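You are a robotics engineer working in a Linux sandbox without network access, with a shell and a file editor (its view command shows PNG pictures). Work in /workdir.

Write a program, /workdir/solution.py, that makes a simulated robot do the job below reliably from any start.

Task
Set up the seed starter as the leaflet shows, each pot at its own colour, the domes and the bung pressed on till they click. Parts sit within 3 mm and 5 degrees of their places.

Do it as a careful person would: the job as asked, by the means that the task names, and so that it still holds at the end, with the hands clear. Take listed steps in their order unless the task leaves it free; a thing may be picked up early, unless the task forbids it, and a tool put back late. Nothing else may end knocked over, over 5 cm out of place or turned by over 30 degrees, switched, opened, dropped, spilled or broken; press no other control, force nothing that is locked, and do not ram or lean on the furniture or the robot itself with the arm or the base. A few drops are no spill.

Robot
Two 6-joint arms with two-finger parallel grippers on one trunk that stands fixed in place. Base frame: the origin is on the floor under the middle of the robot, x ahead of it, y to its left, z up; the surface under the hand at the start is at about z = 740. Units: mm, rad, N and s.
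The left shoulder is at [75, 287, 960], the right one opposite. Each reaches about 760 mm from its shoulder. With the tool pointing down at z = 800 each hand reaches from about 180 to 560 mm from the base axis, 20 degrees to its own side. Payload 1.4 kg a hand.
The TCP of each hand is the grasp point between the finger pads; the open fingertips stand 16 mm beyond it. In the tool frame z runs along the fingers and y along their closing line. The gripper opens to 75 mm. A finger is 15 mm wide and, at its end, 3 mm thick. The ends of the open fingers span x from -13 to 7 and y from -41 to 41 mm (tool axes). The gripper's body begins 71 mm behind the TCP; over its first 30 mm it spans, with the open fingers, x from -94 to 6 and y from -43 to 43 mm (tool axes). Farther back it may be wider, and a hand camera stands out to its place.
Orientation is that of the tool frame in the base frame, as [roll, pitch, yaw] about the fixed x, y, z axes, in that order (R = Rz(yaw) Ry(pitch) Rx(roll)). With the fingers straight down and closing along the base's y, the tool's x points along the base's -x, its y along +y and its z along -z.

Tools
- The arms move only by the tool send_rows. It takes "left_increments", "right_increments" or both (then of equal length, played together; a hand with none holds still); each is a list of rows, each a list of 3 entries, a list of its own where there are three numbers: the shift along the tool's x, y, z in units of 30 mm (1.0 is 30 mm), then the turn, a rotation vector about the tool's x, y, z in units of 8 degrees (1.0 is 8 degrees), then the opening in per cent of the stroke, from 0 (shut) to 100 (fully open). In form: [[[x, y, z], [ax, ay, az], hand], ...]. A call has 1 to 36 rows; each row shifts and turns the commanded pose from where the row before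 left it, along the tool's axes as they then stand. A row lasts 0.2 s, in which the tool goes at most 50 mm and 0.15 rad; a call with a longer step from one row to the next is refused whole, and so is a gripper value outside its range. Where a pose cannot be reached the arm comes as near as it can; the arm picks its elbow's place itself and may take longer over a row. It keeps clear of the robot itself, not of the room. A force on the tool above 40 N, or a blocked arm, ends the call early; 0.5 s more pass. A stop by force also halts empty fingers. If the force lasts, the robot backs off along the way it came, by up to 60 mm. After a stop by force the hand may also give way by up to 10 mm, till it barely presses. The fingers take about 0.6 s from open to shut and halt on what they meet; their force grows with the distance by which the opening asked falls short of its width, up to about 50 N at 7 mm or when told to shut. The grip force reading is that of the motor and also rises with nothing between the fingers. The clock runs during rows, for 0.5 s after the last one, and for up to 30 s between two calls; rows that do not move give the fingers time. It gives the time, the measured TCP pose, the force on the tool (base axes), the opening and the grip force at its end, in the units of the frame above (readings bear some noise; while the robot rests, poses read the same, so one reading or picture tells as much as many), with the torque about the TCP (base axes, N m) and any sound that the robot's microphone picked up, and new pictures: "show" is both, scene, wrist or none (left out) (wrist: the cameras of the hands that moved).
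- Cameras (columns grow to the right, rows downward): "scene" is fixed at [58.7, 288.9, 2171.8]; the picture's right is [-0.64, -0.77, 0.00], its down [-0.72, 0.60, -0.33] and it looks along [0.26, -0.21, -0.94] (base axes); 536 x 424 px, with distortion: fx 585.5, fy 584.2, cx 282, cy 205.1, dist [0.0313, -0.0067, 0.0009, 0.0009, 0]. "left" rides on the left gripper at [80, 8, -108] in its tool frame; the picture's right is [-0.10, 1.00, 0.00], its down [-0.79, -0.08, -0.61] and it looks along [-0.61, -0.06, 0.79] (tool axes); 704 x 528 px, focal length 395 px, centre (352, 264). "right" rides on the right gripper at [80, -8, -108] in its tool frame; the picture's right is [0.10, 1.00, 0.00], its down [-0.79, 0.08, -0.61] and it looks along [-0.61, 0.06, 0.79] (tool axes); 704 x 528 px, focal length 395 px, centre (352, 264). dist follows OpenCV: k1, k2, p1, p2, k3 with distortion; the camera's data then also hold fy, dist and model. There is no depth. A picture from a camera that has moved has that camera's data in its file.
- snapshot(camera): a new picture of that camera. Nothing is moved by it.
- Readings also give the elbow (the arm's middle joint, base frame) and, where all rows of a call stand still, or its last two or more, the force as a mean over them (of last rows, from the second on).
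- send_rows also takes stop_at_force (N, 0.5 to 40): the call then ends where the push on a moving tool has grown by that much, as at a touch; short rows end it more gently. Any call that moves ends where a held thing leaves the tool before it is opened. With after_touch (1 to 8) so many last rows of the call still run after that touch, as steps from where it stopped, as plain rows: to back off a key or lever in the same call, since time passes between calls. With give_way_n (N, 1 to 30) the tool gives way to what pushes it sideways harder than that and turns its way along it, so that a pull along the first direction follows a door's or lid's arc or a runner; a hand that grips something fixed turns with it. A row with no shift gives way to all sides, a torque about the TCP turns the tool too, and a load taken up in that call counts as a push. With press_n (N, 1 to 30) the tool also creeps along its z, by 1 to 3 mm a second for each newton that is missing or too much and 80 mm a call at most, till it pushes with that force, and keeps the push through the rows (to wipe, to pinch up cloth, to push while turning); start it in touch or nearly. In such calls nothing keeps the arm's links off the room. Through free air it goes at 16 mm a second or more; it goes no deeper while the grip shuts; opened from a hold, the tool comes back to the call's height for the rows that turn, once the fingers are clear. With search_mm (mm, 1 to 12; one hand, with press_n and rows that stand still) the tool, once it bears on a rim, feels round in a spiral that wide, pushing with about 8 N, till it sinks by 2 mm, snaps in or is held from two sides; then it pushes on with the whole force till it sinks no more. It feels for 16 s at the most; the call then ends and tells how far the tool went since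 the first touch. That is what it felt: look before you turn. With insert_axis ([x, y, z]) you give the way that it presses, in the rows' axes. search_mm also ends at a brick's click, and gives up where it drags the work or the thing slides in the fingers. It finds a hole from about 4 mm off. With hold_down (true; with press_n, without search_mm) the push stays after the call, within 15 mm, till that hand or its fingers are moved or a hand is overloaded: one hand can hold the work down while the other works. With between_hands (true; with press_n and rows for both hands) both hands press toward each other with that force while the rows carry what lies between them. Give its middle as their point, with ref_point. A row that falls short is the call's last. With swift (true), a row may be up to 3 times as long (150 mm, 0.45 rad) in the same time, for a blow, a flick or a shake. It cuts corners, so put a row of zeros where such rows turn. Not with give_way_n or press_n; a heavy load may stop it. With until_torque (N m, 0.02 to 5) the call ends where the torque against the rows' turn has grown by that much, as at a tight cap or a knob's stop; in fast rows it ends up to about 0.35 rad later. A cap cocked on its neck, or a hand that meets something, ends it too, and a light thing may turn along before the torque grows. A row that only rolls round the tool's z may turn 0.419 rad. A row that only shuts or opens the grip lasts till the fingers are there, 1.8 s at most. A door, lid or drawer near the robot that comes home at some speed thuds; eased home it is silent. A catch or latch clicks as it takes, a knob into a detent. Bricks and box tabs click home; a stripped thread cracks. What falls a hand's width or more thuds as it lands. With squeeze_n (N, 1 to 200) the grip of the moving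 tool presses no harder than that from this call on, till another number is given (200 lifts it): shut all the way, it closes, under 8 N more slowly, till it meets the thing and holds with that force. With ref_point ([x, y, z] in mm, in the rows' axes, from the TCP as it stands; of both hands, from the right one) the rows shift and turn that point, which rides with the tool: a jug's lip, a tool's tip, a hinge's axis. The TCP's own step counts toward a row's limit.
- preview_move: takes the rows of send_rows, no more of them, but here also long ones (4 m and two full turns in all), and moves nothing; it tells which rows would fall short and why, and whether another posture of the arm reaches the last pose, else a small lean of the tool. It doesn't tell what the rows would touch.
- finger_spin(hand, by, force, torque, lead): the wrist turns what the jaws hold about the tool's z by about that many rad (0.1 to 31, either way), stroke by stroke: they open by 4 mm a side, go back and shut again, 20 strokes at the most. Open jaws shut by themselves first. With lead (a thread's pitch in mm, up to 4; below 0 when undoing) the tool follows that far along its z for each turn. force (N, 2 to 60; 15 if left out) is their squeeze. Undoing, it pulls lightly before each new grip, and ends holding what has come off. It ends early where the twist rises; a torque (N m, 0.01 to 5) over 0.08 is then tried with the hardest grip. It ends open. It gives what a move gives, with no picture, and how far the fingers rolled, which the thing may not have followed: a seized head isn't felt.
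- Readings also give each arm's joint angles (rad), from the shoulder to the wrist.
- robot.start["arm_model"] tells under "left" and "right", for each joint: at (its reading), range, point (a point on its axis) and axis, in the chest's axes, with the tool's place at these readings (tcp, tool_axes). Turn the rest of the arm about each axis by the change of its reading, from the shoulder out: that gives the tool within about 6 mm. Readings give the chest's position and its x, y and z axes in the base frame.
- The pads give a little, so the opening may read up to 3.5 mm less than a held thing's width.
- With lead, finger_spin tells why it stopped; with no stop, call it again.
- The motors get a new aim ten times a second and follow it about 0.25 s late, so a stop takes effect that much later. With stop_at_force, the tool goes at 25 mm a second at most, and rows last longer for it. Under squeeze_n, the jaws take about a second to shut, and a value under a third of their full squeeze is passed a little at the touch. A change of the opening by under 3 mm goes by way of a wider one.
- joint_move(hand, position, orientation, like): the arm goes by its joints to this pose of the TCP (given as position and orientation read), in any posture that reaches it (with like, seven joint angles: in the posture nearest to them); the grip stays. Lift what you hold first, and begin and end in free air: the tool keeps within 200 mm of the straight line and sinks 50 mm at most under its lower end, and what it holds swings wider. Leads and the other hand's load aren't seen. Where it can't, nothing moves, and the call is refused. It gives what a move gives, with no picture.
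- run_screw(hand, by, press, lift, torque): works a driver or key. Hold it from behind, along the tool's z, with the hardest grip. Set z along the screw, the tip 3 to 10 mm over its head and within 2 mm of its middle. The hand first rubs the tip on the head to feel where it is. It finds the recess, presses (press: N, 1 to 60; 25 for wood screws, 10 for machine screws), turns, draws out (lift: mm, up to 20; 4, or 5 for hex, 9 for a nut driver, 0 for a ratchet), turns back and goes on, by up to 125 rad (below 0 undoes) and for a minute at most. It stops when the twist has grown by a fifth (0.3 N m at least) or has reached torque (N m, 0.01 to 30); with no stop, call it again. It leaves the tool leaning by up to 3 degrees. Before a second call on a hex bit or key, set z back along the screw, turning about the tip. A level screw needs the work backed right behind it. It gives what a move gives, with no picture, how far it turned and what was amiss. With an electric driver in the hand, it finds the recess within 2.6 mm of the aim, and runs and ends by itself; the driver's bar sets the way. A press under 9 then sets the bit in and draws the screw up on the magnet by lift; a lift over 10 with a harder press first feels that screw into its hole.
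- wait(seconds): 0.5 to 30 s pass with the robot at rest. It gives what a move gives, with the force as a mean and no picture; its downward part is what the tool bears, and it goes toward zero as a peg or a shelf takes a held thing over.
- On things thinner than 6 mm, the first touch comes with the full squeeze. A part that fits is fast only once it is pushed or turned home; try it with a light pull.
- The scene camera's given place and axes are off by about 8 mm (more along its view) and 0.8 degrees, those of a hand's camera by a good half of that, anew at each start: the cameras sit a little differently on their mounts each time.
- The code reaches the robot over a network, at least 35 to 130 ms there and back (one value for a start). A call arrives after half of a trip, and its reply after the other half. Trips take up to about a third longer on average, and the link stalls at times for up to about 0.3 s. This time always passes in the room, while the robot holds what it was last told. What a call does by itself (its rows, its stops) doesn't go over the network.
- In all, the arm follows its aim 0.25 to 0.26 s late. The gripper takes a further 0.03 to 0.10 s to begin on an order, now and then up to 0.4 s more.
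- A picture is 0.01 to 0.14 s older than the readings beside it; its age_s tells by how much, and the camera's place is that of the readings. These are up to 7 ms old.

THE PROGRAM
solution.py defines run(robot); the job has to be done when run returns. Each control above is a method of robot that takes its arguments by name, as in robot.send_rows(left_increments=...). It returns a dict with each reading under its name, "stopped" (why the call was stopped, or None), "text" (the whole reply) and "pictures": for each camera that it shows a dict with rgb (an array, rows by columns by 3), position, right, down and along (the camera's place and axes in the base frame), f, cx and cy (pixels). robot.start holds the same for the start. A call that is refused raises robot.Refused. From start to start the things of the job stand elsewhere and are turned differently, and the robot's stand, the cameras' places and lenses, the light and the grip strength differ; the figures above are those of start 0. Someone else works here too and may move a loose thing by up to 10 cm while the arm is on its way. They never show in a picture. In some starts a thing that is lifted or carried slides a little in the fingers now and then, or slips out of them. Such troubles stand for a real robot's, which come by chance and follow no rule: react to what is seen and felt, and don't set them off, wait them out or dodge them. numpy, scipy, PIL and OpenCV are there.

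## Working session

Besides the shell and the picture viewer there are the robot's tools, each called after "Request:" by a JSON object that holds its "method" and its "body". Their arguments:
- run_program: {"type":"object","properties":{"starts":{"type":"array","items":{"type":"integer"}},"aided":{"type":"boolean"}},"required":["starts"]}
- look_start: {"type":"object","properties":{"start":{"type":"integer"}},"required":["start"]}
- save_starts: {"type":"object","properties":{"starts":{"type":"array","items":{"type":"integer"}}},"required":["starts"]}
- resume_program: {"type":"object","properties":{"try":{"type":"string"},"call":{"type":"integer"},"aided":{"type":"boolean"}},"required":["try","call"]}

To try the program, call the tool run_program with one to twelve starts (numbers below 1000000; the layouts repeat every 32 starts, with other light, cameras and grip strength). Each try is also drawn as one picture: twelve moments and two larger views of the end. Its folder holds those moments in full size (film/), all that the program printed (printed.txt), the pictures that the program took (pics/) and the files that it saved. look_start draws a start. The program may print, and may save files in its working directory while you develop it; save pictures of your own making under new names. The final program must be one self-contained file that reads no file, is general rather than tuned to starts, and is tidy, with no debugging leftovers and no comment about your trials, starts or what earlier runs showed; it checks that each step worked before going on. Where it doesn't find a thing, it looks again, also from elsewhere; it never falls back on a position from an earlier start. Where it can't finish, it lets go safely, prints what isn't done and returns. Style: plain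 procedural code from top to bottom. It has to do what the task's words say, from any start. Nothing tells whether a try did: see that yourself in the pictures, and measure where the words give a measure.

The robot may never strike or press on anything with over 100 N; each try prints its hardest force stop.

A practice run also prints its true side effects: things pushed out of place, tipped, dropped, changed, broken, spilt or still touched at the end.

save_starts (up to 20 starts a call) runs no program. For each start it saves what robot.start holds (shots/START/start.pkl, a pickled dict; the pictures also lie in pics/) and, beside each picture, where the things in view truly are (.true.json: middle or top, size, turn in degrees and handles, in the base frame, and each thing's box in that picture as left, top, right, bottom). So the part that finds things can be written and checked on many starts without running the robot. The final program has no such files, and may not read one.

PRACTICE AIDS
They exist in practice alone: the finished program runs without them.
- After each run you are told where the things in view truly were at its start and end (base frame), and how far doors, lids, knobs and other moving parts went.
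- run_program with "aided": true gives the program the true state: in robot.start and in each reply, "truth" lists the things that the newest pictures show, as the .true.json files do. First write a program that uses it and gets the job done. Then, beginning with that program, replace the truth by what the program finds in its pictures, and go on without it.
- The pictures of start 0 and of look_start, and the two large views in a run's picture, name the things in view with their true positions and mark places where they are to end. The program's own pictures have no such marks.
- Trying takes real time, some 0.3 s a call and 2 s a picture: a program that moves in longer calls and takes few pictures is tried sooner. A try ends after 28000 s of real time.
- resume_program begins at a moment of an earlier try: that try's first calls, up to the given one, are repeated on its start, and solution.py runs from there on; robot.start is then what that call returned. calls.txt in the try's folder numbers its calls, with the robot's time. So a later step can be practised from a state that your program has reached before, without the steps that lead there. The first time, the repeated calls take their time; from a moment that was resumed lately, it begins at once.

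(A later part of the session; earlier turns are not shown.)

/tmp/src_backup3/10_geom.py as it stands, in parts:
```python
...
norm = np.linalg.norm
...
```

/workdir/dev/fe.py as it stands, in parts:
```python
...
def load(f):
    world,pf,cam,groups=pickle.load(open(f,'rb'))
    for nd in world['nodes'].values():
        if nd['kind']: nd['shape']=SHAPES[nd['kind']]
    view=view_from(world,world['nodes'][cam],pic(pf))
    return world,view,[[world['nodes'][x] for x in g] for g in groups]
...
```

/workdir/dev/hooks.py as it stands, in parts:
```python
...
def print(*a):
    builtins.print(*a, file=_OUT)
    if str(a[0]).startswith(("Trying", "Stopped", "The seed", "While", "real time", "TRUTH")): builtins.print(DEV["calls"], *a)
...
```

```bash
cd /workdir; sed -i '/^import matplotlib/,$d' dev/drift.py; python3 dev/drift.py runs/028_start1 right 0 350 | awk '{$1=$1};1' | cut -c1-130 | awk 'NR%1==0' | grep -v "^[0-9]* 1 " | head -150
```

```text
6 18 [ 5.5 16. -16.5 17.9 -6.5 6.4] [-1.9 2.5 -0.6] [-0.3 1. -0.1] 1.491 [-1.0, -1.6, -0.4] []
8 16 [-0.6 8.8 -6.7 4.3 -6.7 -1.4] [ 1.1 0.3 -0.5] [0.5 0.1 0.1] 1.813 [-1.4, 1.6, -1.6] []
15 12 [ 3.5 7.6 -14.1 -8.4 8.1 -7.3] [5.6 0.3 1.6] [-0.4 -0.9 0.5] 1.649 [-2.8, -0.8, -0.4] []
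17 11 [ 2.2 9.8 -7.8 11.8 -5.5 -6.1] [-1.8 0.8 -2.1] [-0.2 0.8 0.5] 1.178 [-3.6, -1.6, -1.5] []
19 18 [ -7.6 10.7 -13.5 14.3 4.2 -11. ] [-1.7 -2.7 0.8] [0.1 0.7 0.2] 1.794 [-2.0, 2.3, -2.4] []
22 15 [ 5.3 13.1 -14.5 -10.5 5.9 -8.9] [ 5.7 2.4 -0.1] [-0.3 -0.8 0.6] 1.82 [-2.7, -1.4, 0.3] []
25 5 [ 4.7 15.5 6.8 -12.1 2.6 -0.6] [-1.4 1.1 -7.2] [-0.3 0.5 0.2] 1.887 [0.4, -0.1, 0.6] []
27 15 [ 2.6 12.1 4.7 -5.1 -0.4 10.3] [-2.8 0.8 -5.6] [ 0.1 0.7 -0.4] 1.976 [0.1, 0.6, 1.7] []
30 2 [ 2.2 -2.9 1.1 -4.6 3. 1.9] [0.9 0.8 1.1] [-0. -0.4 -0. ] 1.976 [-0.6, -0.4, -0.3] []
31 5 [ -0.6 -22.7 -5.2 8.4 0.4 0.6] [2.7 0.5 9.7] [ 0.3 -1.1 -0.1] 1.927 [-0.8, 0.0, -2.4] []
33 15 [ 6. 27.7 -31.2 15.1 -6.6 -10.7] [-0.7 4. -5.8] [-0.2 0.6 1.1] 0.698 [-9.4, -5.3, -2.5] []
36 7 [ 6.7 29.3 -23.5 5.9 8.3 -10.7] [ 0.5 2.2 -8.6] [-0.9 0.3 0.8] 0.925 [-5.3, -2.7, 1.0] []
37 5 [ 1.1 27.8 -25.1 0. 1.3 5.2] [ 2.6 1.9 -7. ] [-0. 0.2 -0.2] 0.953 [-3.1, -2.0, 0.4] []
40 15 [ 0.6 0.2 -32.3 13.8 -13. -11.8] [4.4 4.3 9.1] [ 0.9 -0.8 0.9] 0.986 [-0.9, 1.1, -1.6] []
41 4 [ -0.2 -12.9 -23.9 4.4 -3.4 6.4] [ 6.3 3.8 14. ] [ 1.1 -1.5 -0.3] 1.012 [0.1, 0.6, -0.8] []
42 5 [ 1.7 -4. -5.8 -1.4 -10.1 -12.1] [1.4 3. 4.1] [ 0.5 -0.6 1. ] 1.016 [-3.9, -1.6, -0.3] []
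43 4 [ -1.9 -16.6 -20.9 9.1 -14.2 -17.7] [ 5.3 3.2 14.7] [ 1.1 -1.5 1.1] 1.037 [-1.9, 1.0, -1.9] []
44 6 [ 1.2 23.2 -14.5 19.9 -0.8 -0.7] [-3.7 -0.9 -9. ] [-0.7 1.5 0.1] 1.051 [-6.8, -3.0, 0.4] []
45 29 [ 0.2 23.1 -14.9 50.7 -1.4 -1.3] [-10. -4.4 -10.7] [-1.4 3.1 0.1] 1.077 [1.4, 0.6, 0.5] []
49 2 [ 1. -1.3 -8.1 6.6 -1.3 -2.1] [0.7 1. 2.8] [ 0.1 -0.2 0.2] 1.082 [2.9, 2.1, 0.4] []
50 7 [ 1.1 -6. -26.4 25.3 -0.1 -0.4] [2. 1.6 9.7] [ 0.2 -0.4 0.1] 1.107 [5.9, 2.5, -1.0] []
51 4 [ 0.8 -15.7 -25.5 15.6 0.1 -0.9] [ 4.2 2.4 15.2] [ 0.6 -1.3 0.1] 1.063 [2.0, 0.8, -2.2] []
54 10 [ -1.4 -10.6 -1.8 10.8 -10.9 -8.6] [-2.3 0. 4.5] [ 0.5 -0. 0.6] 1.377 [3.9, 0.9, 0.0] []
93 21 [ 3.7 18.4 -24.4 14.4 9.9 11. ] [ 2.2 -1.8 1.5] [-0.1 0.7 -0.5] 1.801 [-1.2, 1.3, -0.6] []
164 18 [ 4.6 19.5 -18.5 -16.6 -1.1 -9.9] [ 6.7 4.2 -0.1] [-0.1 -1. 0.7] 1.88 [-1.9, -0.3, 0.9] []
167 5 [ 7.6 24.1 -7.7 -7.4 12.5 -0.8] [ 0.9 2. -7.7] [-0.7 0.3 -0. ] 1.937 [-2.2, -0.4, 2.0] []
169 14 [ 1.5 24.9 -15.8 1.4 -0.6 5.8] [ 1.4 1.6 -6.8] [ 0.1 0.7 -0.1] 1.951 [0.1, 0.1, 1.4] []
170 4 [ 0.5 18.8 -6.7 -6.6 -11. -12.7] [ 0.4 1.8 -5.8] [-0.2 0.3 1. ] 1.958 [0.3, 0.2, 1.2] []
171 4 [-0.1 -1.9 -8.6 -0.7 -4.3 4.7] [3.2 1.9 3.9] [ 0.5 -0.5 -0. ] 1.965 [2.5, 1.0, -0.2] []
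174 2 [ -1.4 -2. -10.9 -0.5 -3. 0.7] [4.3 1.2 4.6] [ 0.4 -0.7 0. ] 1.974 [0.6, 0.1, 0.1] []
175 5 [ -0. -13.5 -25.4 9.7 -0.6 0.5] [ 8.2 2.7 13.6] [ 0.5 -1.6 0. ] 1.96 [-0.3, -0.3, -2.3] []
177 22 [ 4.6 21.5 -27.2 9.2 -14.6 -10.4] [-1.6 5.2 -3.7] [-0. 0.2 1.3] 0.812 [-7.3, -7.4, -2.0] []
180 4 [ 6.5 17.5 -10.7 -12.6 -7.2 -1.1] [-1. 6.3 -4.7] [ 0.4 -0.1 0.7] 0.894 [0.1, 0.5, 0.9] []
181 4 [ 0.7 24.5 -17.8 -18.2 -5.1 4.9] [ 3.1 5. -5.4] [ 0.7 -0.2 0.1] 0.909 [-1.6, -0.9, -0.2] []
182 4 [ 3.5 -3.8 -16.2 -8.3 1.4 6.9] [2.5 5.5 9.9] [ 1.3 -1. -0.1] 0.927 [3.8, 2.6, 1.0] []
183 6 [ -4.6 -3.5 -17.3 0.1 -11.5 -10.8] [4. 1.8 9. ] [ 0.8 -0.9 0.6] 0.944 [0.9, 1.1, -1.3] []
184 4 [ -1. -19.3 -13.8 -3. 5.8 6.9] [ 4.7 2.7 17.7] [ 1.4 -1.5 -0.6] 0.958 [8.0, 5.8, -1.4] []
185 7 [ 1.6 21.1 -20.9 0.9 -1.3 -1.1] [ 1.3 2.8 -4.9] [-0. 0.1 0.2] 0.979 [-3.3, -3.2, 1.0] []
186 8 [ 0. 21.9 -13.5 -12.8 0.1 9.4] [ 2.3 2.7 -6.3] [ 0.4 0.1 -0.4] 0.988 [-0.5, -1.8, 0.2] []
187 6 [ 0.4 28.5 -17.7 -5.1 -1. 0.2] [ 1.2 1.7 -9.9] [-0.2 0.3 0.1] 1.009 [0.7, -0.9, 1.2] []
188 4 [-0.2 -3.7 -0.1 -8.6 -0.1 11.1] [1.4 1.8 3.6] [ 0.8 -0.2 -0.5] 1.009 [1.7, 1.3, 0.1] []
192 2 [-0. -3.9 -0.8 -7.9 -0.1 0.5] [1.6 1.6 3.8] [ 0.5 -0.5 -0. ] 1.009 [1.0, 1.2, 0.1] []
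193 7 [ -0.4 -17.5 -12.6 13.5 -3. -0. ] [ 1.5 1.7 13.7] [ 0.7 -0.6 0.1] 1.021 [2.0, 2.8, -1.4] []
194 4 [ 0.1 -24. -14. 7.7 -1.8 0.4] [ 2.4 2.7 19.2] [ 1.3 -1.2 0.1] 0.974 [-0.4, -0.6, -0.9] []
196 17 [ -0.4 -13.1 -5.1 14.4 -9.4 -8.7] [-0.7 0.9 6.2] [ 0.2 -0.2 0.7] 1.758 [2.4, 1.0, -0.8] []
199 5 [ 4.1 19.3 -4.1 -8.3 7.6 -10.6] [ 1. 0.4 -6.5] [-0.8 0.3 0.5] 1.829 [-1.1, -0.4, 1.4] []
201 14 [ 0.8 20.8 -11.9 -2.2 -6.2 -7.6] [ 1.6 1.3 -5.6] [-0. 0.4 0.6] 1.84 [-3.3, -0.5, 1.1] []
204 2 [ 1.5 -1. -11.4 2.9 -1.2 -1.6] [3.6 1.3 3.6] [ 0.1 -0.5 0.2] 1.85 [1.3, 0.9, -0.2] []
205 5 [ 1.9 -14.4 -23.6 10.8 -0.1 0.4] [ 7.4 1.9 12.9] [ 0.2 -1.5 0.1] 1.826 [0.2, 0.4, -3.4] []
207 22 [ 5.9 34.4 -53.7 28.3 -8. -8.8] [-0.8 4.9 -3.6] [-0.2 0.4 1. ] 0.709 [-5.4, -5.1, -2.5] []
210 4 [ 5.3 -15.4 -12.1 -11.3 -8.4 -0.3] [ 2. 7.2 14.2] [ 1.7 -1.5 0.6] 0.806 [3.0, 1.8, -0.1] []
211 4 [ 2.4 25.8 -19. -13.6 -1.8 0.8] [ 3.1 4.6 -6.7] [ 0.3 -0.2 0.2] 0.829 [-2.2, -2.5, 0.4] []
212 4 [ 1.1 -2. -26.5 -0.5 0.1 9.8] [ 4.3 4.7 10.6] [ 1.2 -1.1 -0.4] 0.855 [1.4, 1.8, -0.4] []
213 5 [ 0.3 22.3 -25.6 7.4 -2.3 -0.1] [ 1.5 1.9 -4.4] [-0.1 0.2 0.1] 0.881 [-0.1, 0.0, -0.4] []
214 8 [ -1.3 30. -28.6 -0. -14.1 -12.9] [ 2.4 3.2 -7. ] [0.2 0.1 1. ] 0.911 [0.2, 1.0, 1.6] []
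215 6 [ 0.3 28. -17. -8.7 -1.7 -9.1] [ 2.3 1.9 -9.3] [-0.2 -0.1 0.5] 0.93 [-1.3, -0.8, 1.2] []
219 2 [ -0.3 2.7 -13.9 9. -0.2 -2.8] [1.2 0.6 2.4] [ 0. -0.2 0.1] 0.944 [3.6, 1.8, -0.3] []
220 7 [ 1.3 -14.9 -15.5 11.6 -1.5 -0.9] [ 1.7 2.6 12.8] [ 0.7 -0.8 0.2] 0.96 [2.1, 2.6, -1.8] []
221 4 [ 1. -12.5 -42.6 29.2 -0. 0.1] [ 3.4 3.3 19.2] [ 0.9 -1.2 0.1] 0.92 [-1.6, -0.8, -1.0] []
223 17 [ 2.2 15.6 -14. 9.6 11.6 11.3] [ 0.8 -0.5 -3.4] [-0.3 0.7 -0.8] 1.546 [-2.4, 1.3, -0.5] []
226 5 [ 7.9 21.7 -10.5 -0. 12. -1.4] [ 1.2 1.6 -6.6] [-0.6 0.7 0.2] 1.632 [-3.0, 0.0, 0.3] []
228 8 [ 0.5 20.2 -13. 0.6 -12.9 -9.1] [ 1.9 1.9 -5.2] [0.4 0.4 0.8] 1.646 [-5.6, 0.3, -0.4] []
229 10 [ 1.5 25.1 -17.2 -4.6 -1.9 7.6] [ 3.6 1.2 -6. ] [ 0.3 0.2 -0.3] 1.663 [0.4, -0.1, 1.8] []
230 7 [ 1.6 -3.2 -15.3 -1.2 -14.7 -10.6] [6.4 2.4 6. ] [ 0.4 -1.2 1. ] 1.677 [1.6, -0.1, 0.2] []
231 4 [ -0.5 -1.8 -11.4 0.2 -1.2 5.9] [4.3 0. 4.1] [ 0.2 -0.7 -0.3] 1.688 [3.4, -1.1, 0.1] []
232 4 [ 3.3 -14.6 -4.2 -5.1 3.4 2.4] [4.9 0.8 8.2] [-0.2 -1.4 -0. ] 1.693 [3.0, -0.5, -1.2] []
235 2 [ 2. -1.2 -12.8 3.8 -0.8 0. ] [3.9 0.9 4. ] [ 0. -0.6 0.1] 1.705 [1.2, -0.9, -0.1] []
236 5 [ 2. -13.8 -28.9 20.4 1. -0.6] [ 6.8 0.3 13.4] [-0.1 -1.3 0.1] 1.677 [0.9, -0.5, -1.8] []
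238 23 [ 6.4 37.6 -58.6 32.9 -11. -8.5] [-0.6 5.6 -3.4] [-0. 0.7 1.1] 0.773 [-6.4, -5.5, -3.2] []
241 4 [ 4.1 -4.3 -30.6 5.9 -11.2 -0.1] [ 2.7 6.5 11.9] [ 1.4 -1.1 0.5] 0.89 [5.2, 3.0, 0.9] []
242 5 [ 1. 26.8 -24.3 -7.3 -2.3 -9.2] [ 4.3 3.4 -5.9] [ 0.1 -0.4 0.6] 0.918 [-2.6, -1.6, 0.2] []
243 4 [ 1.5 0.4 -28.7 7. -0.3 7.3] [3.8 3.8 8.6] [ 0.8 -0.9 -0.3] 0.942 [4.1, 2.9, 1.2] []
244 5 [ -0.7 24.9 -34.6 15.2 -2.7 -1. ] [ 2.4 1.6 -3.1] [-0.1 0.3 0.1] 0.977 [2.0, 0.5, 1.8] []
245 8 [ -0.2 29. -19.2 -6.3 -1.5 7.8] [ 2.5 2.2 -8.9] [ 0.1 0.4 -0.4] 0.997 [-0.1, 0.0, 1.0] []
246 7 [ 1. 33.4 -30.5 1.5 0.1 0.9] [ 3. 2.5 -8.2] [-0.1 0.2 0. ] 1.028 [-2.7, -1.9, 0.7] []
250 2 [ -0.4 5.1 -17. 11.5 -0.3 -0.4] [1.3 0.6 1.9] [ 0. -0. 0.] 1.044 [4.0, 2.9, 1.3] []
251 7 [ 0.4 -9.9 -19.9 14.6 -0.2 0.5] [ 2.4 1.9 10.6] [ 0.5 -0.7 0. ] 1.063 [7.2, 5.2, 0.2] []
252 4 [ 0.7 -11.4 -38.4 25.2 -0.3 -1. ] [ 3.9 2.9 16.7] [ 0.7 -1.2 0.1] 1.023 [-1.7, -0.7, -1.6] []
254 11 [ -2.2 23.1 -11.9 -2. 5.2 3.6] [ 2.4 -1.4 -8. ] [-0.2 0.5 -0.5] 1.424 [-4.1, 0.0, 1.1] []
257 5 [ 2.6 30.6 -15.1 -3.2 2.3 -10. ] [ 1.5 1.1 -10.9] [-0.7 0.5 0.4] 1.485 [0.5, -0.3, 1.7] []
259 5 [ -0.8 23.4 -8.2 -15.1 -14.5 -8.7] [ 2.1 2.2 -7.8] [0.2 0.1 0.9] 1.492 [-4.0, -1.9, 2.1] []
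260 8 [ -0.3 25.8 -18.3 -2.8 -3.3 -0.9] [ 2.5 1. -7.3] [0. 0.3 0.2] 1.511 [1.3, -0.2, 1.5] []
261 4 [ 2.5 -1.7 -4. -3.3 1.1 7.3] [1.7 2.1 2.9] [ 0.4 -0.4 -0.2] 1.513 [1.8, 0.8, 0.1] []
262 4 [ 1.2 -3.6 -4.7 -4.5 -13.7 -10.1] [2.1 3.2 4.4] [ 0.3 -0.7 1. ] 1.518 [2.7, 0.9, -0.5] []
263 4 [ 0.2 -3.8 -9.6 -4.5 -13.6 -9.6] [3.8 3. 6.3] [ 0.4 -1. 1. ] 1.529 [2.9, 0.7, -0.3] []
265 4 [ -0. -2.9 -12.8 0.1 -3.1 -7.7] [4.4 1.3 6.3] [ 0. -0.9 0.4] 1.539 [-1.2, -0.2, -0.3] []
266 4 [ 0.3 -2.4 -9.8 -6. 0.2 12.7] [4.4 1.8 5.9] [ 0.8 -0.9 -0.5] 1.546 [3.6, 0.9, -0.7] []
267 4 [ 0.4 -3.4 -12.2 2. -0.6 5.2] [3.8 1.6 6.1] [ 0.4 -0.7 -0.1] 1.559 [1.8, 0.4, -0.5] []
268 4 [ -0.6 -3.3 -11.7 -2.8 -1.5 1.4] [4.7 1.2 6.6] [ 0.4 -1. -0. ] 1.567 [3.6, 0.8, -0.6] []
270 2 [ 0.2 -3. -8.4 13.2 -1.5 -1.7] [0.6 0.4 2.7] [-0. 0.1 0.1] 1.574 [1.7, 1.2, 0.0] []
271 5 [ 2.4 -18.1 -27.8 17. 3.8 0.3] [ 7.2 2.7 17.9] [ 0.3 -1.6 -0. ] 1.566 [3.6, 1.4, -2.8] []
273 22 [ 5.8 25.1 -32.4 20.5 -12.9 -10.3] [-2.3 5.2 -5.3] [-0.5 0.5 1.3] 1.042 [-3.7, -3.5, -0.3] []
276 7 [ 0.4 27.2 -21.6 -2.2 -16. -11.2] [ 0.9 4.2 -7.5] [-0.1 0.2 1.1] 1.058 [0.0, -0.6, 0.4] []
277 8 [ 0.4 23. -20.4 7.4 -2. -0.8] [ 0.9 1.6 -7. ] [-0.4 0.4 0.1] 1.075 [-1.5, -1.5, -0.1] []
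278 4 [ -0.5 21.2 -13.1 -3.1 -4.5 7.6] [ 1. 2. -7.2] [ 0.2 0.6 -0.1] 1.086 [-0.1, 0.0, 0.9] []
281 8 [ 0.5 26. -17.5 2.7 -0.3 0.9] [ 0.9 1.4 -9.3] [-0.4 0.5 0. ] 1.103 [-2.4, -1.0, 0.3] []
282 5 [ 0.5 20.7 -1.8 -14.6 0.6 7.9] [ 0.5 1.3 -9.7] [ 0.1 0.4 -0.3] 1.105 [-0.6, 0.6, 1.8] []
283 4 [ 0.3 21.1 -12.9 5.2 0.8 1.5] [ 0.1 0.3 -8.6] [-0.5 0.6 -0.1] 1.115 [-2.9, -3.7, 1.0] ['heard: snap']
284 6 [-0.2 21.2 21.8 62.2 0.7 -1.8] [-13.7 -13.1 -31.7] [-4.2 4.3 0. ] 1.119 [-1.4, 0.1, 2.8] []
285 6 [ 0.3 -0.2 -7.1 1.7 0.1 -0.7] [0.9 1.1 2.7] [ 0.2 -0.3 0. ] 1.124 [-2.1, -2.3, 0.8] []
287 2 [-0.8 -1.6 -4.6 -5.1 -0.5 -1. ] [2. 1.2 3.6] [ 0.4 -0.5 0. ] 1.124 [0.1, 0.4, -0.1] []
288 7 [ -0.8 -16.8 -10.6 10.7 -2. -0.2] [ 1.4 1.1 13. ] [ 0.7 -0.7 0.1] 1.133 [7.2, 7.2, -0.3] []
289 4 [ 0.4 -16.1 -26.8 18.3 0.1 0.6] [ 2.2 2.4 18. ] [ 1. -1. -0.] 1.094 [-1.5, -0.3, -1.3] []
290 20 [ 0.3 25.7 -7.3 -8.6 6.2 -4.9] [ 1.9 -0.9 -10.4] [-0.5 0.5 0. ] 1.248 [-0.1, -0.1, 1.2] []
293 5 [ 4.7 27.8 -12. -4.3 1.5 -1.9] [ 1.1 2.4 -10.3] [-0.2 0.6 0.3] 1.321 [0.4, 0.6, 1.2] []
295 5 [ 3. 27.1 -14.1 -9.2 -5.4 -10.5] [ 2.7 2.4 -8.7] [-0.1 0.2 0.8] 1.333 [-1.6, -0.2, 0.8] []
296 8 [ -0.6 28.6 -18.3 2.8 -3.4 9.9] [ 1. 0.8 -9.5] [ 0.4 0.8 -0.4] 1.351 [-6.5, -0.7, 1.2] []
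297 4 [ 0.9 19.2 -16.4 2.9 0.2 5.2] [ 1.7 0.9 -5.1] [ 0.1 0.3 -0.2] 1.368 [4.7, 0.3, 0.8] []
298 5 [ 0.9 -3.2 -18.6 0.6 -11. -10.1] [6.1 2.5 8.1] [ 0.3 -1.2 0.9] 1.386 [1.7, 0.4, 0.7] []
299 4 [ -2.1 -12.2 -17.1 3.3 -1.2 4.4] [ 6.6 -0. 12.2] [ 0.4 -1.4 -0.3] 1.401 [7.4, 1.4, -2.3] []
301 15 [ 11. -2.5 -19.2 10.9 15.1 11.1] [3.7 4.7 6.8] [-0.2 -0.7 -0.4] 1.417 [3.3, 0.1, -1.0] []
302 6 [ 2.4 -3.6 -14.4 -0.8 -13.8 -13.4] [4.9 3.7 7. ] [ 0.2 -1. 1.2] 1.431 [3.5, 0.9, 0.3] []
303 4 [ 3.1 -14.6 -7.9 -1.7 -12.4 -7.1] [ 4.5 4.1 10.9] [ 0.4 -1.3 0.9] 1.44 [4.6, 2.5, -0.2] []
304 15 [ 0.3 -4.4 -19. 11.7 -12.2 -11.3] [4.1 2.1 7.6] [ 0.2 -0.7 1. ] 1.457 [-1.4, 0.4, -0.2] []
306 2 [ 1. 1.8 -13.7 12.8 -0.1 0.6] [1.4 0.7 2.2] [0. 0.1 0. ] 1.47 [1.4, 0.1, 0.6] []
307 5 [ -0.3 -15.8 -27.2 14.9 -1. -2.7] [ 7.1 0.6 16.3] [ 0.1 -1.6 0.1] 1.449 [-0.6, 0.3, -2.3] []
309 24 [ 5.3 26. -37.1 24.5 -8.3 -8.9] [-1. 4.4 -3.7] [-0.4 0.6 1. ] 1.018 [-5.7, -4.2, -2.1] []
312 5 [ 5.2 22.6 -16.1 -1.1 -1.8 -1.4] [ 0.2 4.3 -6.6] [-0.2 0.3 0.4] 1.105 [-4.4, -3.6, -0.3] []
313 4 [ 1.4 19.9 -4.3 -15.4 -2. 6.6] [ 1.5 3. -7.7] [ 0.2 0.2 -0.1] 1.11 [-4.1, -2.8, -1.3] []
314 9 [ 3.1 27.7 -29.9 8.9 1.4 0.1] [ 1.9 3.5 -5.6] [-0.3 0.3 0.1] 1.141 [-6.7, -5.7, -0.7] []
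315 6 [ -0.6 18.4 -16.3 -8.8 -9.7 -12.5] [ 3.2 3.4 -3.2] [ 0.2 -0.4 0.9] 1.157 [-0.5, -0.4, 0.0] []
318 4 [ 0.1 -3.4 -11.3 -7. 9. 9.9] [4.3 2.1 7. ] [ 0.7 -1. -0.8] 1.168 [2.0, 1.3, 0.1] []
319 5 [ 0.4 26.6 -22.7 12.6 -0.1 0.8] [ 0.7 0.9 -8.2] [-0.6 0.8 -0. ] 1.187 [-2.3, -1.0, 0.0] []
320 5 [ 0.1 27.3 -20.3 2. 0.4 7. ] [ 1.8 1.8 -8.2] [-0.1 0.6 -0.3] 1.204 [-0.2, 0.4, 0.8] []
321 6 [-1.4 22.4 11.3 57.6 -0.3 -0.8] [-13. -11.3 -24.1] [-3.3 4.1 -0. ] 1.213 [1.3, 0.9, 3.6] ['heard: snap']
322 6 [ 1. -2.2 0.5 -6. 2.2 -0.5] [0.9 1. 1.8] [ 0.2 -0.4 -0. ] 1.213 [-0.3, -0.2, 0.2] []
324 2 [ 0.2 -3.9 0.6 -8.7 -0.5 -1.9] [1.5 1.4 3.1] [ 0.4 -0.6 0.1] 1.215 [3.0, 2.8, 1.4] []
325 7 [ 0.4 -13.5 -13.8 11.9 -0.4 -0.1] [ 1.4 1.5 11.3] [ 0.6 -0.7 0. ] 1.227 [2.7, 2.1, -1.0] []
326 4 [ -0.7 -20.1 -16.1 13.8 -1.7 -0.8] [ 1.6 1.1 15.8] [ 0.8 -1. 0.1] 1.168 [-0.3, 0.0, -2.5] []
327 21 [ 1.3 30.5 -16.5 -0.2 11.4 7. ] [ 1.8 -1. -10.8] [-0.3 0.8 -0.6] 1.061 [0.2, 0.5, 1.9] []
330 5 [ 4.3 30.4 -14.8 -3.5 7.9 -7.3] [ 1.6 0.7 -11.1] [-0.6 0.7 0.4] 1.143 [3.0, 0.0, 2.1] []
332 6 [ 3.1 33.4 -26.5 -1.1 -14. -6.8] [ 3.9 3.6 -9. ] [0.5 0.3 0.9] 1.168 [-2.1, 0.6, 0.9] []
333 4 [ 2.2 -1.5 -20.5 0.1 -8.5 -8.9] [6.2 2. 7.7] [ 0.1 -1.3 0.8] 1.189 [-1.3, 0.2, -1.1] []
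334 7 [ 1.7 35.3 -23.8 5.6 -1.6 10.1] [ 1.1 1.6 -11.6] [ 0.4 1. -0.3] 1.21 [1.1, 0.5, 1.1] []
335 8 [ 0.9 22.7 -19.8 3.7 -9.8 -10.4] [ 2. 1.6 -5.9] [0.2 0.3 0.9] 1.23 [-2.8, -0.6, 0.6] []
336 4 [ 2.4 -2.4 -13.7 -6.7 -1.7 9.4] [6.1 1.8 6.4] [ 0.3 -1.3 -0.3] 1.243 [0.1, 0.3, 0.1] []
337 4 [ 2.6 -3.7 -12.9 -11.2 -0. 14. ] [7.1 1.7 7.3] [ 0.4 -1.6 -0.5] 1.253 [-0.3, -1.0, -0.2] []
339 12 [ 10. -13.2 -18.1 0.4 8. 7.4] [ 7.6 4.3 13.1] [-0.2 -1.8 -0. ] 1.271 [1.3, -1.4, -0.7] []
340 6 [ 3.7 -1.9 -27.8 12.5 -8.1 -10.5] [6.3 2.7 9.1] [ 0. -1. 1.] 1.295 [2.2, -1.3, -1.7] []
341 5 [ 1.9 -8.9 -19.4 4.9 -11.2 -13.4] [ 6.3 2.1 10.9] [ 0. -1.4 1.1] 1.314 [1.8, 0.1, -1.3] []
342 15 [ 7.2 -2.2 -21.8 4.3 3.9 8.6] [6.4 3.7 8.2] [ 0.1 -1.2 -0.1] 1.333 [1.4, 0.4, -0.2] []
344 2 [ 2.7 -0.5 -12.7 3.4 -0. 0.1] [3.4 1.5 4.2] [-0. -0.6 0.1] 1.347 [4.3, 1.4, 0.1] []
345 5 [ 2.3 -12.2 -41.6 31.3 0.9 1.2] [ 7.1 1.1 17.6] [-0. -1.3 0. ] 1.335 [-0.5, -0.3, -2.4] []
347 25 [ 7.1 20.3 -24.2 9.8 -7.8 -9.9] [-0.5 5.5 -3.2] [-0.2 0.4 1.1] 1.094 [-3.1, -2.2, 0.0] []
350 5 [ 4.6 22.1 -5.4 -9.6 -1.6 -1.8] [ 0.4 3.7 -8.8] [-0.2 0.3 0.4] 1.197 [0.2, -0.2, 1.7] []
```

```bash
cd /workdir; python3 - <<'E'
import pickle,glob,collections
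c=collections.Counter()
for f in glob.glob('/workdir/runs/*/log.pkl'):
    log=pickle.load(open(f,'rb'))
    for i,(n,k,r) in enumerate(log):
        for l in r.get('text','').split('\n'):
            if l and not l.startswith(('left','right_','right j','time','chest','heard','Picture','picture')): c[n,l[:200]]+=1
        if n=='joint_move' and '028' in f: print(r['time_s']-(log[i-1][2]['time_s'] if i else 0))
for k,v in c.most_common(20): print(v,k)
E
python3 dev/drift.py runs/028_start0 left 0 175 | awk '{$1=$1};1' | cut -c1-110 | grep -v "^[0-9]* 1 " | head -90
```

```text
2 11 [ -4.5 9.8 -4.4 -13.1 7.3 -5.3] [ 4.7 0.5 -3.3] [ 0.1 -0.6 -0.1] 1.478 [-5.0, 2.7, -1.9] []
4 16 [ -4.7 8.1 -12.1 11. -12.4 -5.7] [ 0.8 -0.2 1. ] [-0.8 -0.1 -0.1] 1.819 [0.5, -0.1, 0.0] []
10 11 [ 4.5 12. -13.2 -8.6 9.1 -3.4] [5.5 0.4 0.1] [ 0.6 -0.5 -0.3] 1.665 [-2.4, 0.9, -1.5] []
12 10 [ 3.5 10.2 -8.3 4.2 -9.4 -5.7] [ 0. -2.8 -1.4] [-0.3 0.5 -0.6] 1.443 [1.3, 0.0, 0.9] []
14 15 [ -2.5 11.5 -14.9 9.7 1.9 -5.2] [0.6 1.9 0.8] [-0.1 0.4 -0.1] 1.784 [-0.2, -1.4, -0.8] []
20 12 [ 4.3 10.5 -8.4 -6. 9.7 -7.7] [ 3.2 0.7 -1.9] [ 0.7 -0.1 -0.6] 1.325 [-3.2, -0.4, -0.7] []
23 17 [ 4.9 11.4 -8.1 6.4 -8.3 -6.1] [-1.8 -3.1 -3.1] [-0.1 0.6 -0.8] 0.997 [-5.3, 1.5, -1.8] []
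49 20 [-0.8 15.9 5.5 -8.5 10.2 5. ] [-2.3 1.6 -8.7] [0.3 0.8 0.5] 1.408 [-0.8, -0.1, 2.0] []
52 5 [ 1.3 13. 11.2 -19.2 12.5 -3.9] [-1.9 1.4 -8.3] [ 0.7 0.4 -0. ] 1.443 [-0.7, 0.6, 0.5] []
54 7 [ 1.2 20.7 -3.1 -2.6 11.1 -0.5] [-2.4 1. -8.9] [0.5 0.9 0.1] 1.443 [-0.7, 0.5, 1.5] []
55 4 [-1.5 14. -2.6 5.1 0.2 -0.8] [-3.1 0.4 -6.2] [-0.1 0.9 0. ] 1.442 [-2.8, 0.8, 3.2] []
58 2 [ 0.4 -2.4 0.4 -2.2 0.4 0.3] [ 0.9 -0.1 1.2] [ 0. -0.2 -0. ] 1.438 [-2.5, -0.3, -0.6] []
59 5 [ 0.5 -30.9 -11.8 -0.9 -1.5 -1.1] [ 9.5 0.7 18. ] [ 0.3 -2.5 -0.1] 1.408 [-0.8, 0.2, -2.6] []
61 22 [ 1.9 21.8 -41.1 14.3 11.4 5.6] [ 4. -1.3 0.3] [ 0.3 -0.5 0.4] 0.754 [-4.4, 2.0, -1.3] []
64 6 [ 3.7 -0.5 -0.2 -14.7 2.7 -4.4] [ 2.5 -2.9 1.1] [-0.2 -0.9 -0.4] 0.827 [5.2, -3.3, 0.5] []
67 9 [ -0.1 16.9 -19. 2.5 0. -0.6] [ 2. -0.9 -3.3] [ 0. 0. -0.] 0.836 [-1.3, 0.7, 0.1] []
68 7 [ -0.5 -2.5 -6.2 -11.2 -0.4 0.1] [ 4.3 -2. 3.8] [-0.5 -1. 0. ] 0.934 [4.1, -2.3, -0.6] []
71 4 [ 0.9 -11. -8.4 -14. 1.5 -0.7] [ 6.3 -3.5 9.1] [-0.8 -1.7 -0.1] 0.937 [-2.2, 0.1, -1.3] []
72 7 [ 0.9 12.5 -7.3 -5.7 1.3 1.4] [ 1.2 -1. -4.1] [ 0. -0.1 0. ] 0.939 [-1.7, 1.6, -0.5] []
73 29 [-2.2 13.4 7. 10.7 -4.1 -3.9] [-5.7 3.7 -9.6] [ 0.7 1.7 -0.2] 0.939 [-1.7, 1.3, 3.1] []
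77 2 [ 0.2 -7.4 -7.1 -2.7 -0.3 -1.4] [ 3.3 -1.8 6.1] [-0.4 -0.9 -0.1] 0.939 [1.9, -0.9, 0.8] []
78 7 [ -1.8 -22.2 -5. 3.8 0.9 1.4] [ 3.6 -0.7 12.9] [-0.6 -1.2 0.2] 0.942 [8.8, -3.7, -1.2] []
79 4 [ 0.2 -27.8 -2. 1.8 -0.2 -0.9] [ 2.9 -1.6 15.1] [-0.7 -1.4 -0.1] 0.867 [-0.5, 1.4, -1.8] []
81 14 [ -4.1 10. 1.2 -0.3 -12.5 -3.3] [-1.4 -0.3 -3.8] [-0.6 0.7 -0.1] 1.831 [-4.4, 0.4, -0.3] []
84 5 [ 0.5 7.6 13.4 -15.1 -0.5 3.7] [-2.3 -0.3 -5.6] [-0.1 0.3 0.2] 1.894 [2.8, 0.0, 1.3] []
86 10 [ 0.1 17.4 -2.8 -6.2 0.6 -4. ] [-0.2 0.3 -5.5] [ 0.1 0.5 -0.2] 1.901 [0.9, -1.0, 0.9] []
87 4 [-0.5 16. -1.4 -1.6 0.1 6.8] [-1.6 0. -5.3] [-0. 0.8 0.4] 1.901 [-1.4, -0.6, 1.0] []
90 2 [ 1. -0.8 -1.6 -0.9 0.2 0.5] [ 0.9 -0.4 0.7] [-0. -0.2 -0. ] 1.901 [-0.6, 0.2, 0.1] []
91 5 [ 0. -19.9 -11.7 13.2 0.2 -0.3] [ 3.7 -0.2 9.6] [-0.1 -1. -0. ] 1.857 [0.2, 0.9, -2.1] []
93 15 [ 5.4 15.4 -3.3 2.3 -7.1 -3.8] [-1.9 -3.4 -6.8] [-0.1 0.9 -0.6] 0.574 [4.9, -1.5, 1.1] []
95 5 [ 2.9 -7. 7.6 -10.1 -7.9 0.6] [ 0.5 -3.1 1.6] [-0.6 -0.4 -0.3] 0.745 [6.8, -2.2, 0.1] []
96 7 [ 0.3 11.2 -2.4 -5.5 -1.5 7.6] [ 0.5 -0.9 -4.9] [-0.1 0.3 0.4] 0.745 [-3.3, 0.2, -0.3] []
97 7 [ 0.3 18.7 -5.5 4.4 -1.8 0.1] [-2. 0.1 -7.9] [ 0.2 1. -0. ] 0.747 [-1.4, 1.3, -0.4] []
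98 8 [ 0.8 10.2 3.5 -10.6 0.8 7.8] [ 0.1 -0.7 -5.9] [0. 0.2 0.4] 0.744 [-4.0, 0.3, 0.7] []
99 4 [ -0.6 21.7 -3.3 -10.4 -0.5 8.3] [ 0.3 -0.2 -9.8] [0. 0.5 0.5] 0.744 [-5.4, 2.3, 1.8] []
102 2 [ 0.2 -1.4 2. -6. -0.2 0.2] [ 1.1 -0.4 0.2] [-0.1 -0.3 0. ] 0.737 [1.2, -0.4, 0.9] []
103 7 [ -1.3 -21.6 2.8 2.3 -0.3 -0.7] [ 1.5 0.2 10. ] [-0.3 -0.9 0. ] 0.735 [-2.0, 0.9, -1.2] []
104 4 [-0.2 4.7 -5.3 -0.2 -1.7 0.6] [ 0.6 -0.4 -1. ] [-0.1 -0. 0. ] 0.602 [-9.6, 2.0, -0.7] []
106 16 [ -4.5 13.6 8.8 -5.4 -10.3 -4.9] [-2.9 -0.8 -7.3] [-0.8 0.7 -0.2] 1.773 [1.2, 0.2, 1.4] []
108 5 [ -2.8 8.7 14.7 -15.7 7.6 0.6] [-3.4 1.2 -6.5] [0.2 0.6 0.3] 1.84 [0.1, 0.1, 1.6] []
110 10 [-2.6 16.9 -3.9 0.9 -0.3 1.7] [-1.6 0.3 -5.5] [-0.3 0.7 0.2] 1.84 [-4.0, -1.1, 1.6] []
111 4 [ 1.9 -2.5 -2.5 6.6 2.2 -5.9] [-0.2 -0.2 1.3] [ 0.2 0.2 -0.4] 1.84 [-0.1, -0.4, 0.1] []
114 2 [-0.7 -1.8 -0.1 -2.1 -0.6 0.1] [0.7 0.5 0.8] [ 0.1 -0.2 0. ] 1.84 [0.9, -0.7, -0.8] []
115 5 [ 0.5 -18.3 -15.6 11.9 0.9 0.5] [ 4.9 1.8 10.5] [ 0.5 -1.2 0. ] 1.798 [-1.2, -0.5, -2.5] []
117 25 [ 4.8 -11.7 29.7 -25.6 -5.5 -5.5] [ 0.1 -3.5 -1.5] [-0.4 -0.3 -0.7] 0.471 [-0.8, 0.6, -0.4] []
119 5 [ 0.2 -0.9 10.9 -21.3 -12.8 -0.8] [ 1.8 -3.1 -1.8] [-0.9 -0.3 -0.3] 0.627 [-3.3, 1.8, -0.3] []
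120 8 [ 1.8 18.9 -6.9 -3.6 -0.9 6.9] [-0.2 -1.5 -7.7] [0. 0.5 0.3] 0.641 [-4.6, 2.0, 0.1] []
121 8 [ 1.1 14.7 -6.2 0.5 -1.4 -0.5] [-0.7 -0.5 -5.9] [ 0.1 0.5 -0.1] 0.642 [0.7, 0.4, 0.5] []
122 8 [ -1. 12.6 5.8 -16.6 -1.1 9.1] [ 0.8 -0.4 -7.7] [-0.1 0.2 0.5] 0.628 [3.5, -0.6, 0.8] []
123 4 [ 0.3 7.7 24.1 -31.4 -0.9 -6.7] [ 0.7 -0.3 -9.9] [ 0. -0. -0.4] 0.611 [-1.4, 0.9, 2.7] []
126 2 [ 0.8 -1.6 5.2 -8.5 1.1 -1.6] [ 0.9 -0.6 -0.4] [-0. -0.3 -0.1] 0.602 [-1.3, 0.3, -1.1] []
127 7 [ 1.2 -33.4 16.2 -6.3 1.1 1.1] [ 1.6 -1.2 12.9] [-0.5 -1.3 0. ] 0.581 [2.8, -0.4, -1.3] []
128 4 [ -0.1 -26.2 22.5 -15.3 1.5 0.3] [ 1.6 -0.4 7.7] [-0.3 -1. 0. ] 0.489 [6.1, -1.4, 0.0] []
130 15 [ -6.6 17.9 3.8 -2.4 -14.5 -6.8] [-2.6 -0. -7.4] [-0.7 1. -0.3] 2.023 [0.1, 0.5, 1.2] []
132 5 [ -2.6 10.7 8.6 -11.6 8.3 -2.2] [-2.3 2.1 -5.4] [0.4 0.5 0.2] 2.094 [0.0, 0.1, 1.4] []
134 10 [ -2.2 12.5 -0.2 -11.2 -0.2 5.7] [ 0.6 0.7 -3.8] [-0.2 0. 0.4] 2.093 [-1.4, -0.7, 1.2] []
137 2 [ 0.6 -1.5 -1.5 0.1 1.9 2.2] [0.8 0.1 0.9] [ 0.1 -0.2 0.1] 2.093 [-1.4, -0.1, -0.4] []
138 5 [ -0.8 -15.8 -19.3 18.5 -0.6 -0.6] [5. 1. 9.7] [ 0.1 -0.9 -0. ] 2.058 [0.6, 0.1, -2.3] []
140 25 [ 2.6 7.3 15. -4.1 -11.8 -7.6] [-3.3 -1.7 -8.3] [ 0.1 1.1 -0.8] 0.49 [-4.5, 4.0, -2.4] []
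142 6 [ 2.2 28.8 -9. 0.9 -6.2 7.3] [ -2. -1.9 -12.8] [0.1 1.3 0.1] 0.731 [3.9, -1.2, 1.3] []
143 6 [ -1.3 3.8 10.3 -11.1 -4. 0.5] [-0.1 0.2 -4.6] [-0.1 0.3 0. ] 0.717 [-6.8, 2.6, -1.2] []
144 4 [ -0.6 -24.7 1.3 0.2 1.3 -5.6] [ 2.4 -0.4 12.9] [-0.5 -1.3 -0.2] 0.723 [2.8, -2.3, -0.9] []
145 7 [ 0.6 17.3 -8.1 6. 0.5 -0.7] [-1.5 0.5 -7.2] [ 0.5 0.7 -0.1] 0.73 [-2.7, 1.6, -0.1] []
146 8 [ -0.5 7.8 10.3 -18. -1.5 -10.2] [ 0.8 0.1 -6.4] [ 0.1 -0.1 -0.5] 0.723 [-4.9, 2.4, -0.3] []
147 4 [ 0.3 18.5 -3. -2.4 -0.9 -9.2] [-1.1 0.7 -9. ] [ 0.5 0.6 -0.5] 0.726 [-0.3, 0.3, 1.9] []
150 2 [-0.9 -0.1 -9.6 4.5 -1.2 -1.2] [ 1.4 -0.3 2.7] [-0.2 -0.2 -0. ] 0.73 [-0.5, -0.2, -0.3] []
151 7 [ 1.2 -35.5 6.1 -3.2 1. -0.8] [ 3.2 -2.3 17.5] [-0.8 -1.7 -0.1] 0.726 [1.4, -1.2, -2.0] []
152 4 [ 0. 8.7 -17.1 13.4 -1. 0.7] [-0.4 -0. -0.2] [0.1 0.3 0. ] 0.616 [-3.1, 1.8, -0.5] []
154 22 [-2.5 5. -4.6 4.9 10.3 -6.1] [-1.4 2.2 -0. ] [ 0.3 0.6 -0.2] 1.778 [-1.1, -0.8, -0.6] []
156 21 [ 5.1 17.8 -15.6 9.3 -7.6 -6. ] [ 1.2 -3.4 -2.7] [-0.3 0.6 -0.7] 1.225 [-4.0, 0.4, -1.6] []Traceback (most recent call last):
  File "<stdin>", line 5, in <module>
ValueError: too many values to unpack (expected 3)
```

```bash
cd /workdir; python3 - <<'E'
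import pickle,glob,collections,numpy as np
log=pickle.load(open('/workdir/runs/028_start1/log.pkl','rb'))
for c in (33,358,359):
    n,k,r=log[c-1]; p=log[c-2][2]
    print(c,n,'dt',r['time_s']-p['time_s'],p['right_joint angles'],r['right_joint angles'],r['right_position'],r['left_position'],r['left_elbow'],r['right_elbow'])
    for row in k['right_increments']: print('   ',np.round(np.array(row[0])*30,1),np.round(np.array(row[1])*8,2))
    print({q:v for q,v in r.items() if not q.startswith(('left_','right_','chest','text','truth'))})
print([ (r['time_s']-log[i-1][2]['time_s']) for i,(n,k,r) in enumerate(log) if n=='joint_move' and i])
E
sed -n 30,36p runs/028_start1/calls.txt | cut -c1-300;  sed -n 357,362p runs/028_start1/calls.txt | cut -c1-300
```

```text
33 send_rows dt 4.199999999999989 [0.276, 0.414, 0.0, 1.927, 0.367, 1.555, 0.044] [0.443, 0.995, 0.0, 0.698, 1.044, 1.491, -0.094] [549.8, -57.0, 896.0] [466.0, 27.3, 934.5] [217.9, 194.0, 1161.8] [278.1, -195.8, 1104.1]
    [-1.3  0.3  1.1] [-0.56 -0.14  0.2 ]
    [ -8.1   0.7 -15.9] [0.   0.61 0.03]
    [ -7.8   0.7 -16. ] [0.01 0.61 0.03]
    [ -7.7   0.8 -16. ] [0.   0.62 0.02]
    [-7.7 15.2 16.4] [-1.06  1.71 -2.95]
    [-15.1  11.8   6.8] [-0.91  0.05 -2.14]
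    [-15.4  11.1   6.9] [-0.91  0.05 -2.14]
    [-15.9  10.4   7.1] [-0.91  0.05 -2.13]
    [-16.2   9.7   7.2] [-0.91  0.04 -2.14]
    [-16.6   9.    7.3] [-0.92  0.05 -2.13]
    [-8.4  4.1  3.7] [-0.45  0.02 -1.07]
    [-8.5  3.9  3.8] [-0.46  0.02 -1.07]
    [-5.6  2.5  2.5] [-0.31  0.02 -0.71]
    [-5.8  2.4  2.5] [-0.3   0.01 -0.71]
    [-5.7  2.3  2.5] [-0.31  0.02 -0.71]
{'stopped': None, 'time_s': 77.1, "right joints allow a turn about the tool's z of": [2.094, 0.0]}
358 send_rows dt 1.5 [0.611, 0.757, 0.0, 1.293, 0.471, 1.676, 0.208] [0.611, 0.763, 0.0, 1.295, 0.457, 1.676, 0.209] [518.2, 9.7, 869.3] [433.1, 95.3, 987.1] [176.0, 238.0, 1199.2] [226.2, -184.0, 1151.0]
    [-12.3   2.   -0.2] [-0.73 -3.13  0.75]
    [0.3 0.1 2. ] [-0.01 -0.08  0.01]
    [0.4 0.1 1.9] [-0.02 -0.09  0.01]
    [0.3 0.2 2. ] [-0.02 -0.08  0.01]
{'stopped': None, 'time_s': 710.0, "right joints allow a turn about the tool's z of": [1.745, 0.0]}
359 send_rows dt 2.8999999999999773 [0.611, 0.763, 0.0, 1.295, 0.457, 1.676, 0.209] [0.614, 0.761, 0.0, 1.3, 0.457, 1.696, 0.237] [516.7, 9.4, 868.0] [433.1, 95.3, 987.1] [176.0, 238.0, 1199.2] [225.0, -183.2, 1150.9]
    [ 0.5 -0.  -3.6] [0.53 0.24 0.3 ]
    [0.3 0.1 0.3] [ 0.37 -0.05  0.48]
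    [0.2 0.2 0.3] [ 0.38 -0.05  0.47]
    [0.3 0.1 0.3] [ 0.38 -0.05  0.47]
    [0.3 0.2 0.3] [ 0.38 -0.06  0.48]
    [0.2 0.2 0.2] [ 0.38 -0.06  0.47]
    [0.3 0.1 0.3] [ 0.37 -0.07  0.47]
    [0.2 0.2 0.3] [ 0.38 -0.07  0.48]
    [0.2 0.1 0.2] [ 0.37 -0.08  0.47]
    [0.3 0.2 0.3] [ 0.38 -0.08  0.47]
    [0.2 0.1 0.2] [ 0.37 -0.09  0.47]
{'stopped': None, 'time_s': 712.9, "right joints allow a turn about the tool's z of": [1.745, 0.0]}
[0.9000000000000004]
30 70.5 s send_rows
31 72.1 s send_rows
32 72.9 s send_rows
33 77.1 s send_rows
34 78.0 s send_rows
35 79.0 s send_rows
36 82.2 s send_rows
357 708.5 s send_rows
358 710.0 s send_rows
359 712.9 s send_rows
360 714.7 s send_rows
361 716.5 s send_rows
362 717.4 s send_rows
```

```bash
cd /workdir; cat > /tmp/sep.py <<'E'
import pickle,glob,numpy as np
from scipy.spatial.transform import Rotation as R
def P(r,h): return np.array(r[h+'_position']),R.from_euler('xyz',r[h+'_orientation']).as_matrix()
def cloud(r,h):
    p,M=P(r,h); o=r[h+'_opening']/2
    pts=[[0,s*(o+2),16] for s in(-1,1)]+[[x,s*(o+12),-25] for s in(-1,1) for x in(6,-40)]+[[x,y,z] for x in(6,-44,-94) for y in(-43,0,43) for z in(-71,-100)]+[[x,y,z] for x in(-30,30) for y in(-30,30) for z in(-130,-170,-210)]+[[x,0,-108] for x in (50,100)]
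    return np.array(pts)@M.T+p
rows=[]
for f in glob.glob('runs/02[08]*/log.pkl'):
    for i,(n,k,r) in enumerate(pickle.load(open(f,'rb'))):
        for h in('left','right'):
            a=r.get(h+" joints allow a turn about the tool's z of")
            if a is None: continue
            d=np.linalg.norm(cloud(r,'left')[:,None]-cloud(r,'right')[None],axis=2).min()
            if d<200: rows.append((d,min(abs(a[0]),abs(a[1])),h,f[5:15],i+1,r[h+'_joint angles'][3]))
rows.sort()
import collections
b=collections.defaultdict(list)
for d,m,*x in rows: b[int(d//10)*10].append(m)
for k,v in b.items(): print(k,len(v),collections.Counter(np.round(v,1).tolist()).most_common(5))
print([ (int(d),h,f,i) for d,m,h,f,i,e in rows if m<.1][::4])
E
python3 /tmp/sep.py
```

```text
10 3 [(0.3, 2), (1.4, 1)]
20 38 [(0.2, 10), (0.0, 9), (0.3, 5), (1.2, 3), (1.4, 3)]
30 115 [(0.0, 23), (0.3, 22), (0.2, 16), (0.5, 12), (1.0, 9)]
40 262 [(0.5, 47), (0.7, 42), (0.2, 39), (0.3, 32), (0.9, 26)]
50 127 [(0.0, 26), (1.9, 21), (2.1, 18), (0.7, 15), (0.9, 13)]
60 63 [(1.9, 29), (2.1, 10), (0.2, 5), (0.3, 5), (1.4, 5)]
70 24 [(0.2, 8), (1.4, 8), (1.6, 8)]
80 34 [(1.6, 23), (1.4, 9), (1.7, 2)]
90 55 [(1.6, 46), (1.4, 6), (1.7, 2), (2.1, 1)]
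100 22 [(1.7, 6), (1.6, 6), (1.4, 5), (2.1, 5)]
110 15 [(2.1, 11), (1.4, 2), (1.6, 1), (1.7, 1)]
120 8 [(2.1, 8)]
130 24 [(2.1, 24)]
180 1 [(1.9, 1)]
[(21, 'right', '028_start1', 351), (28, 'right', '020_start2', 35), (29, 'right', '020_start2', 38), (31, 'right', '028_start1', 34), (33, 'right', '028_start0', 370), (36, 'right', '020_start2', 45), (37, 'right', '020_start3', 451), (39, 'right', '028_start0', 374), (40, 'right', '028_start0', 377), (47, 'right', '028_start0', 380), (47, 'right', '020_start3', 455), (47, 'right', '028_start0', 386), (48, 'right', '028_start0', 381), (48, 'right', '020_start3', 479), (49, 'left', '020_start3', 465), (51, 'right', '028_start0', 391), (52, 'right', '020_start3', 480), (53, 'right', '020_start3', 482), (54, 'right', '020_start3', 491), (55, 'right', '020_start3', 458), (56, 'right', '020_start3', 499)]
```

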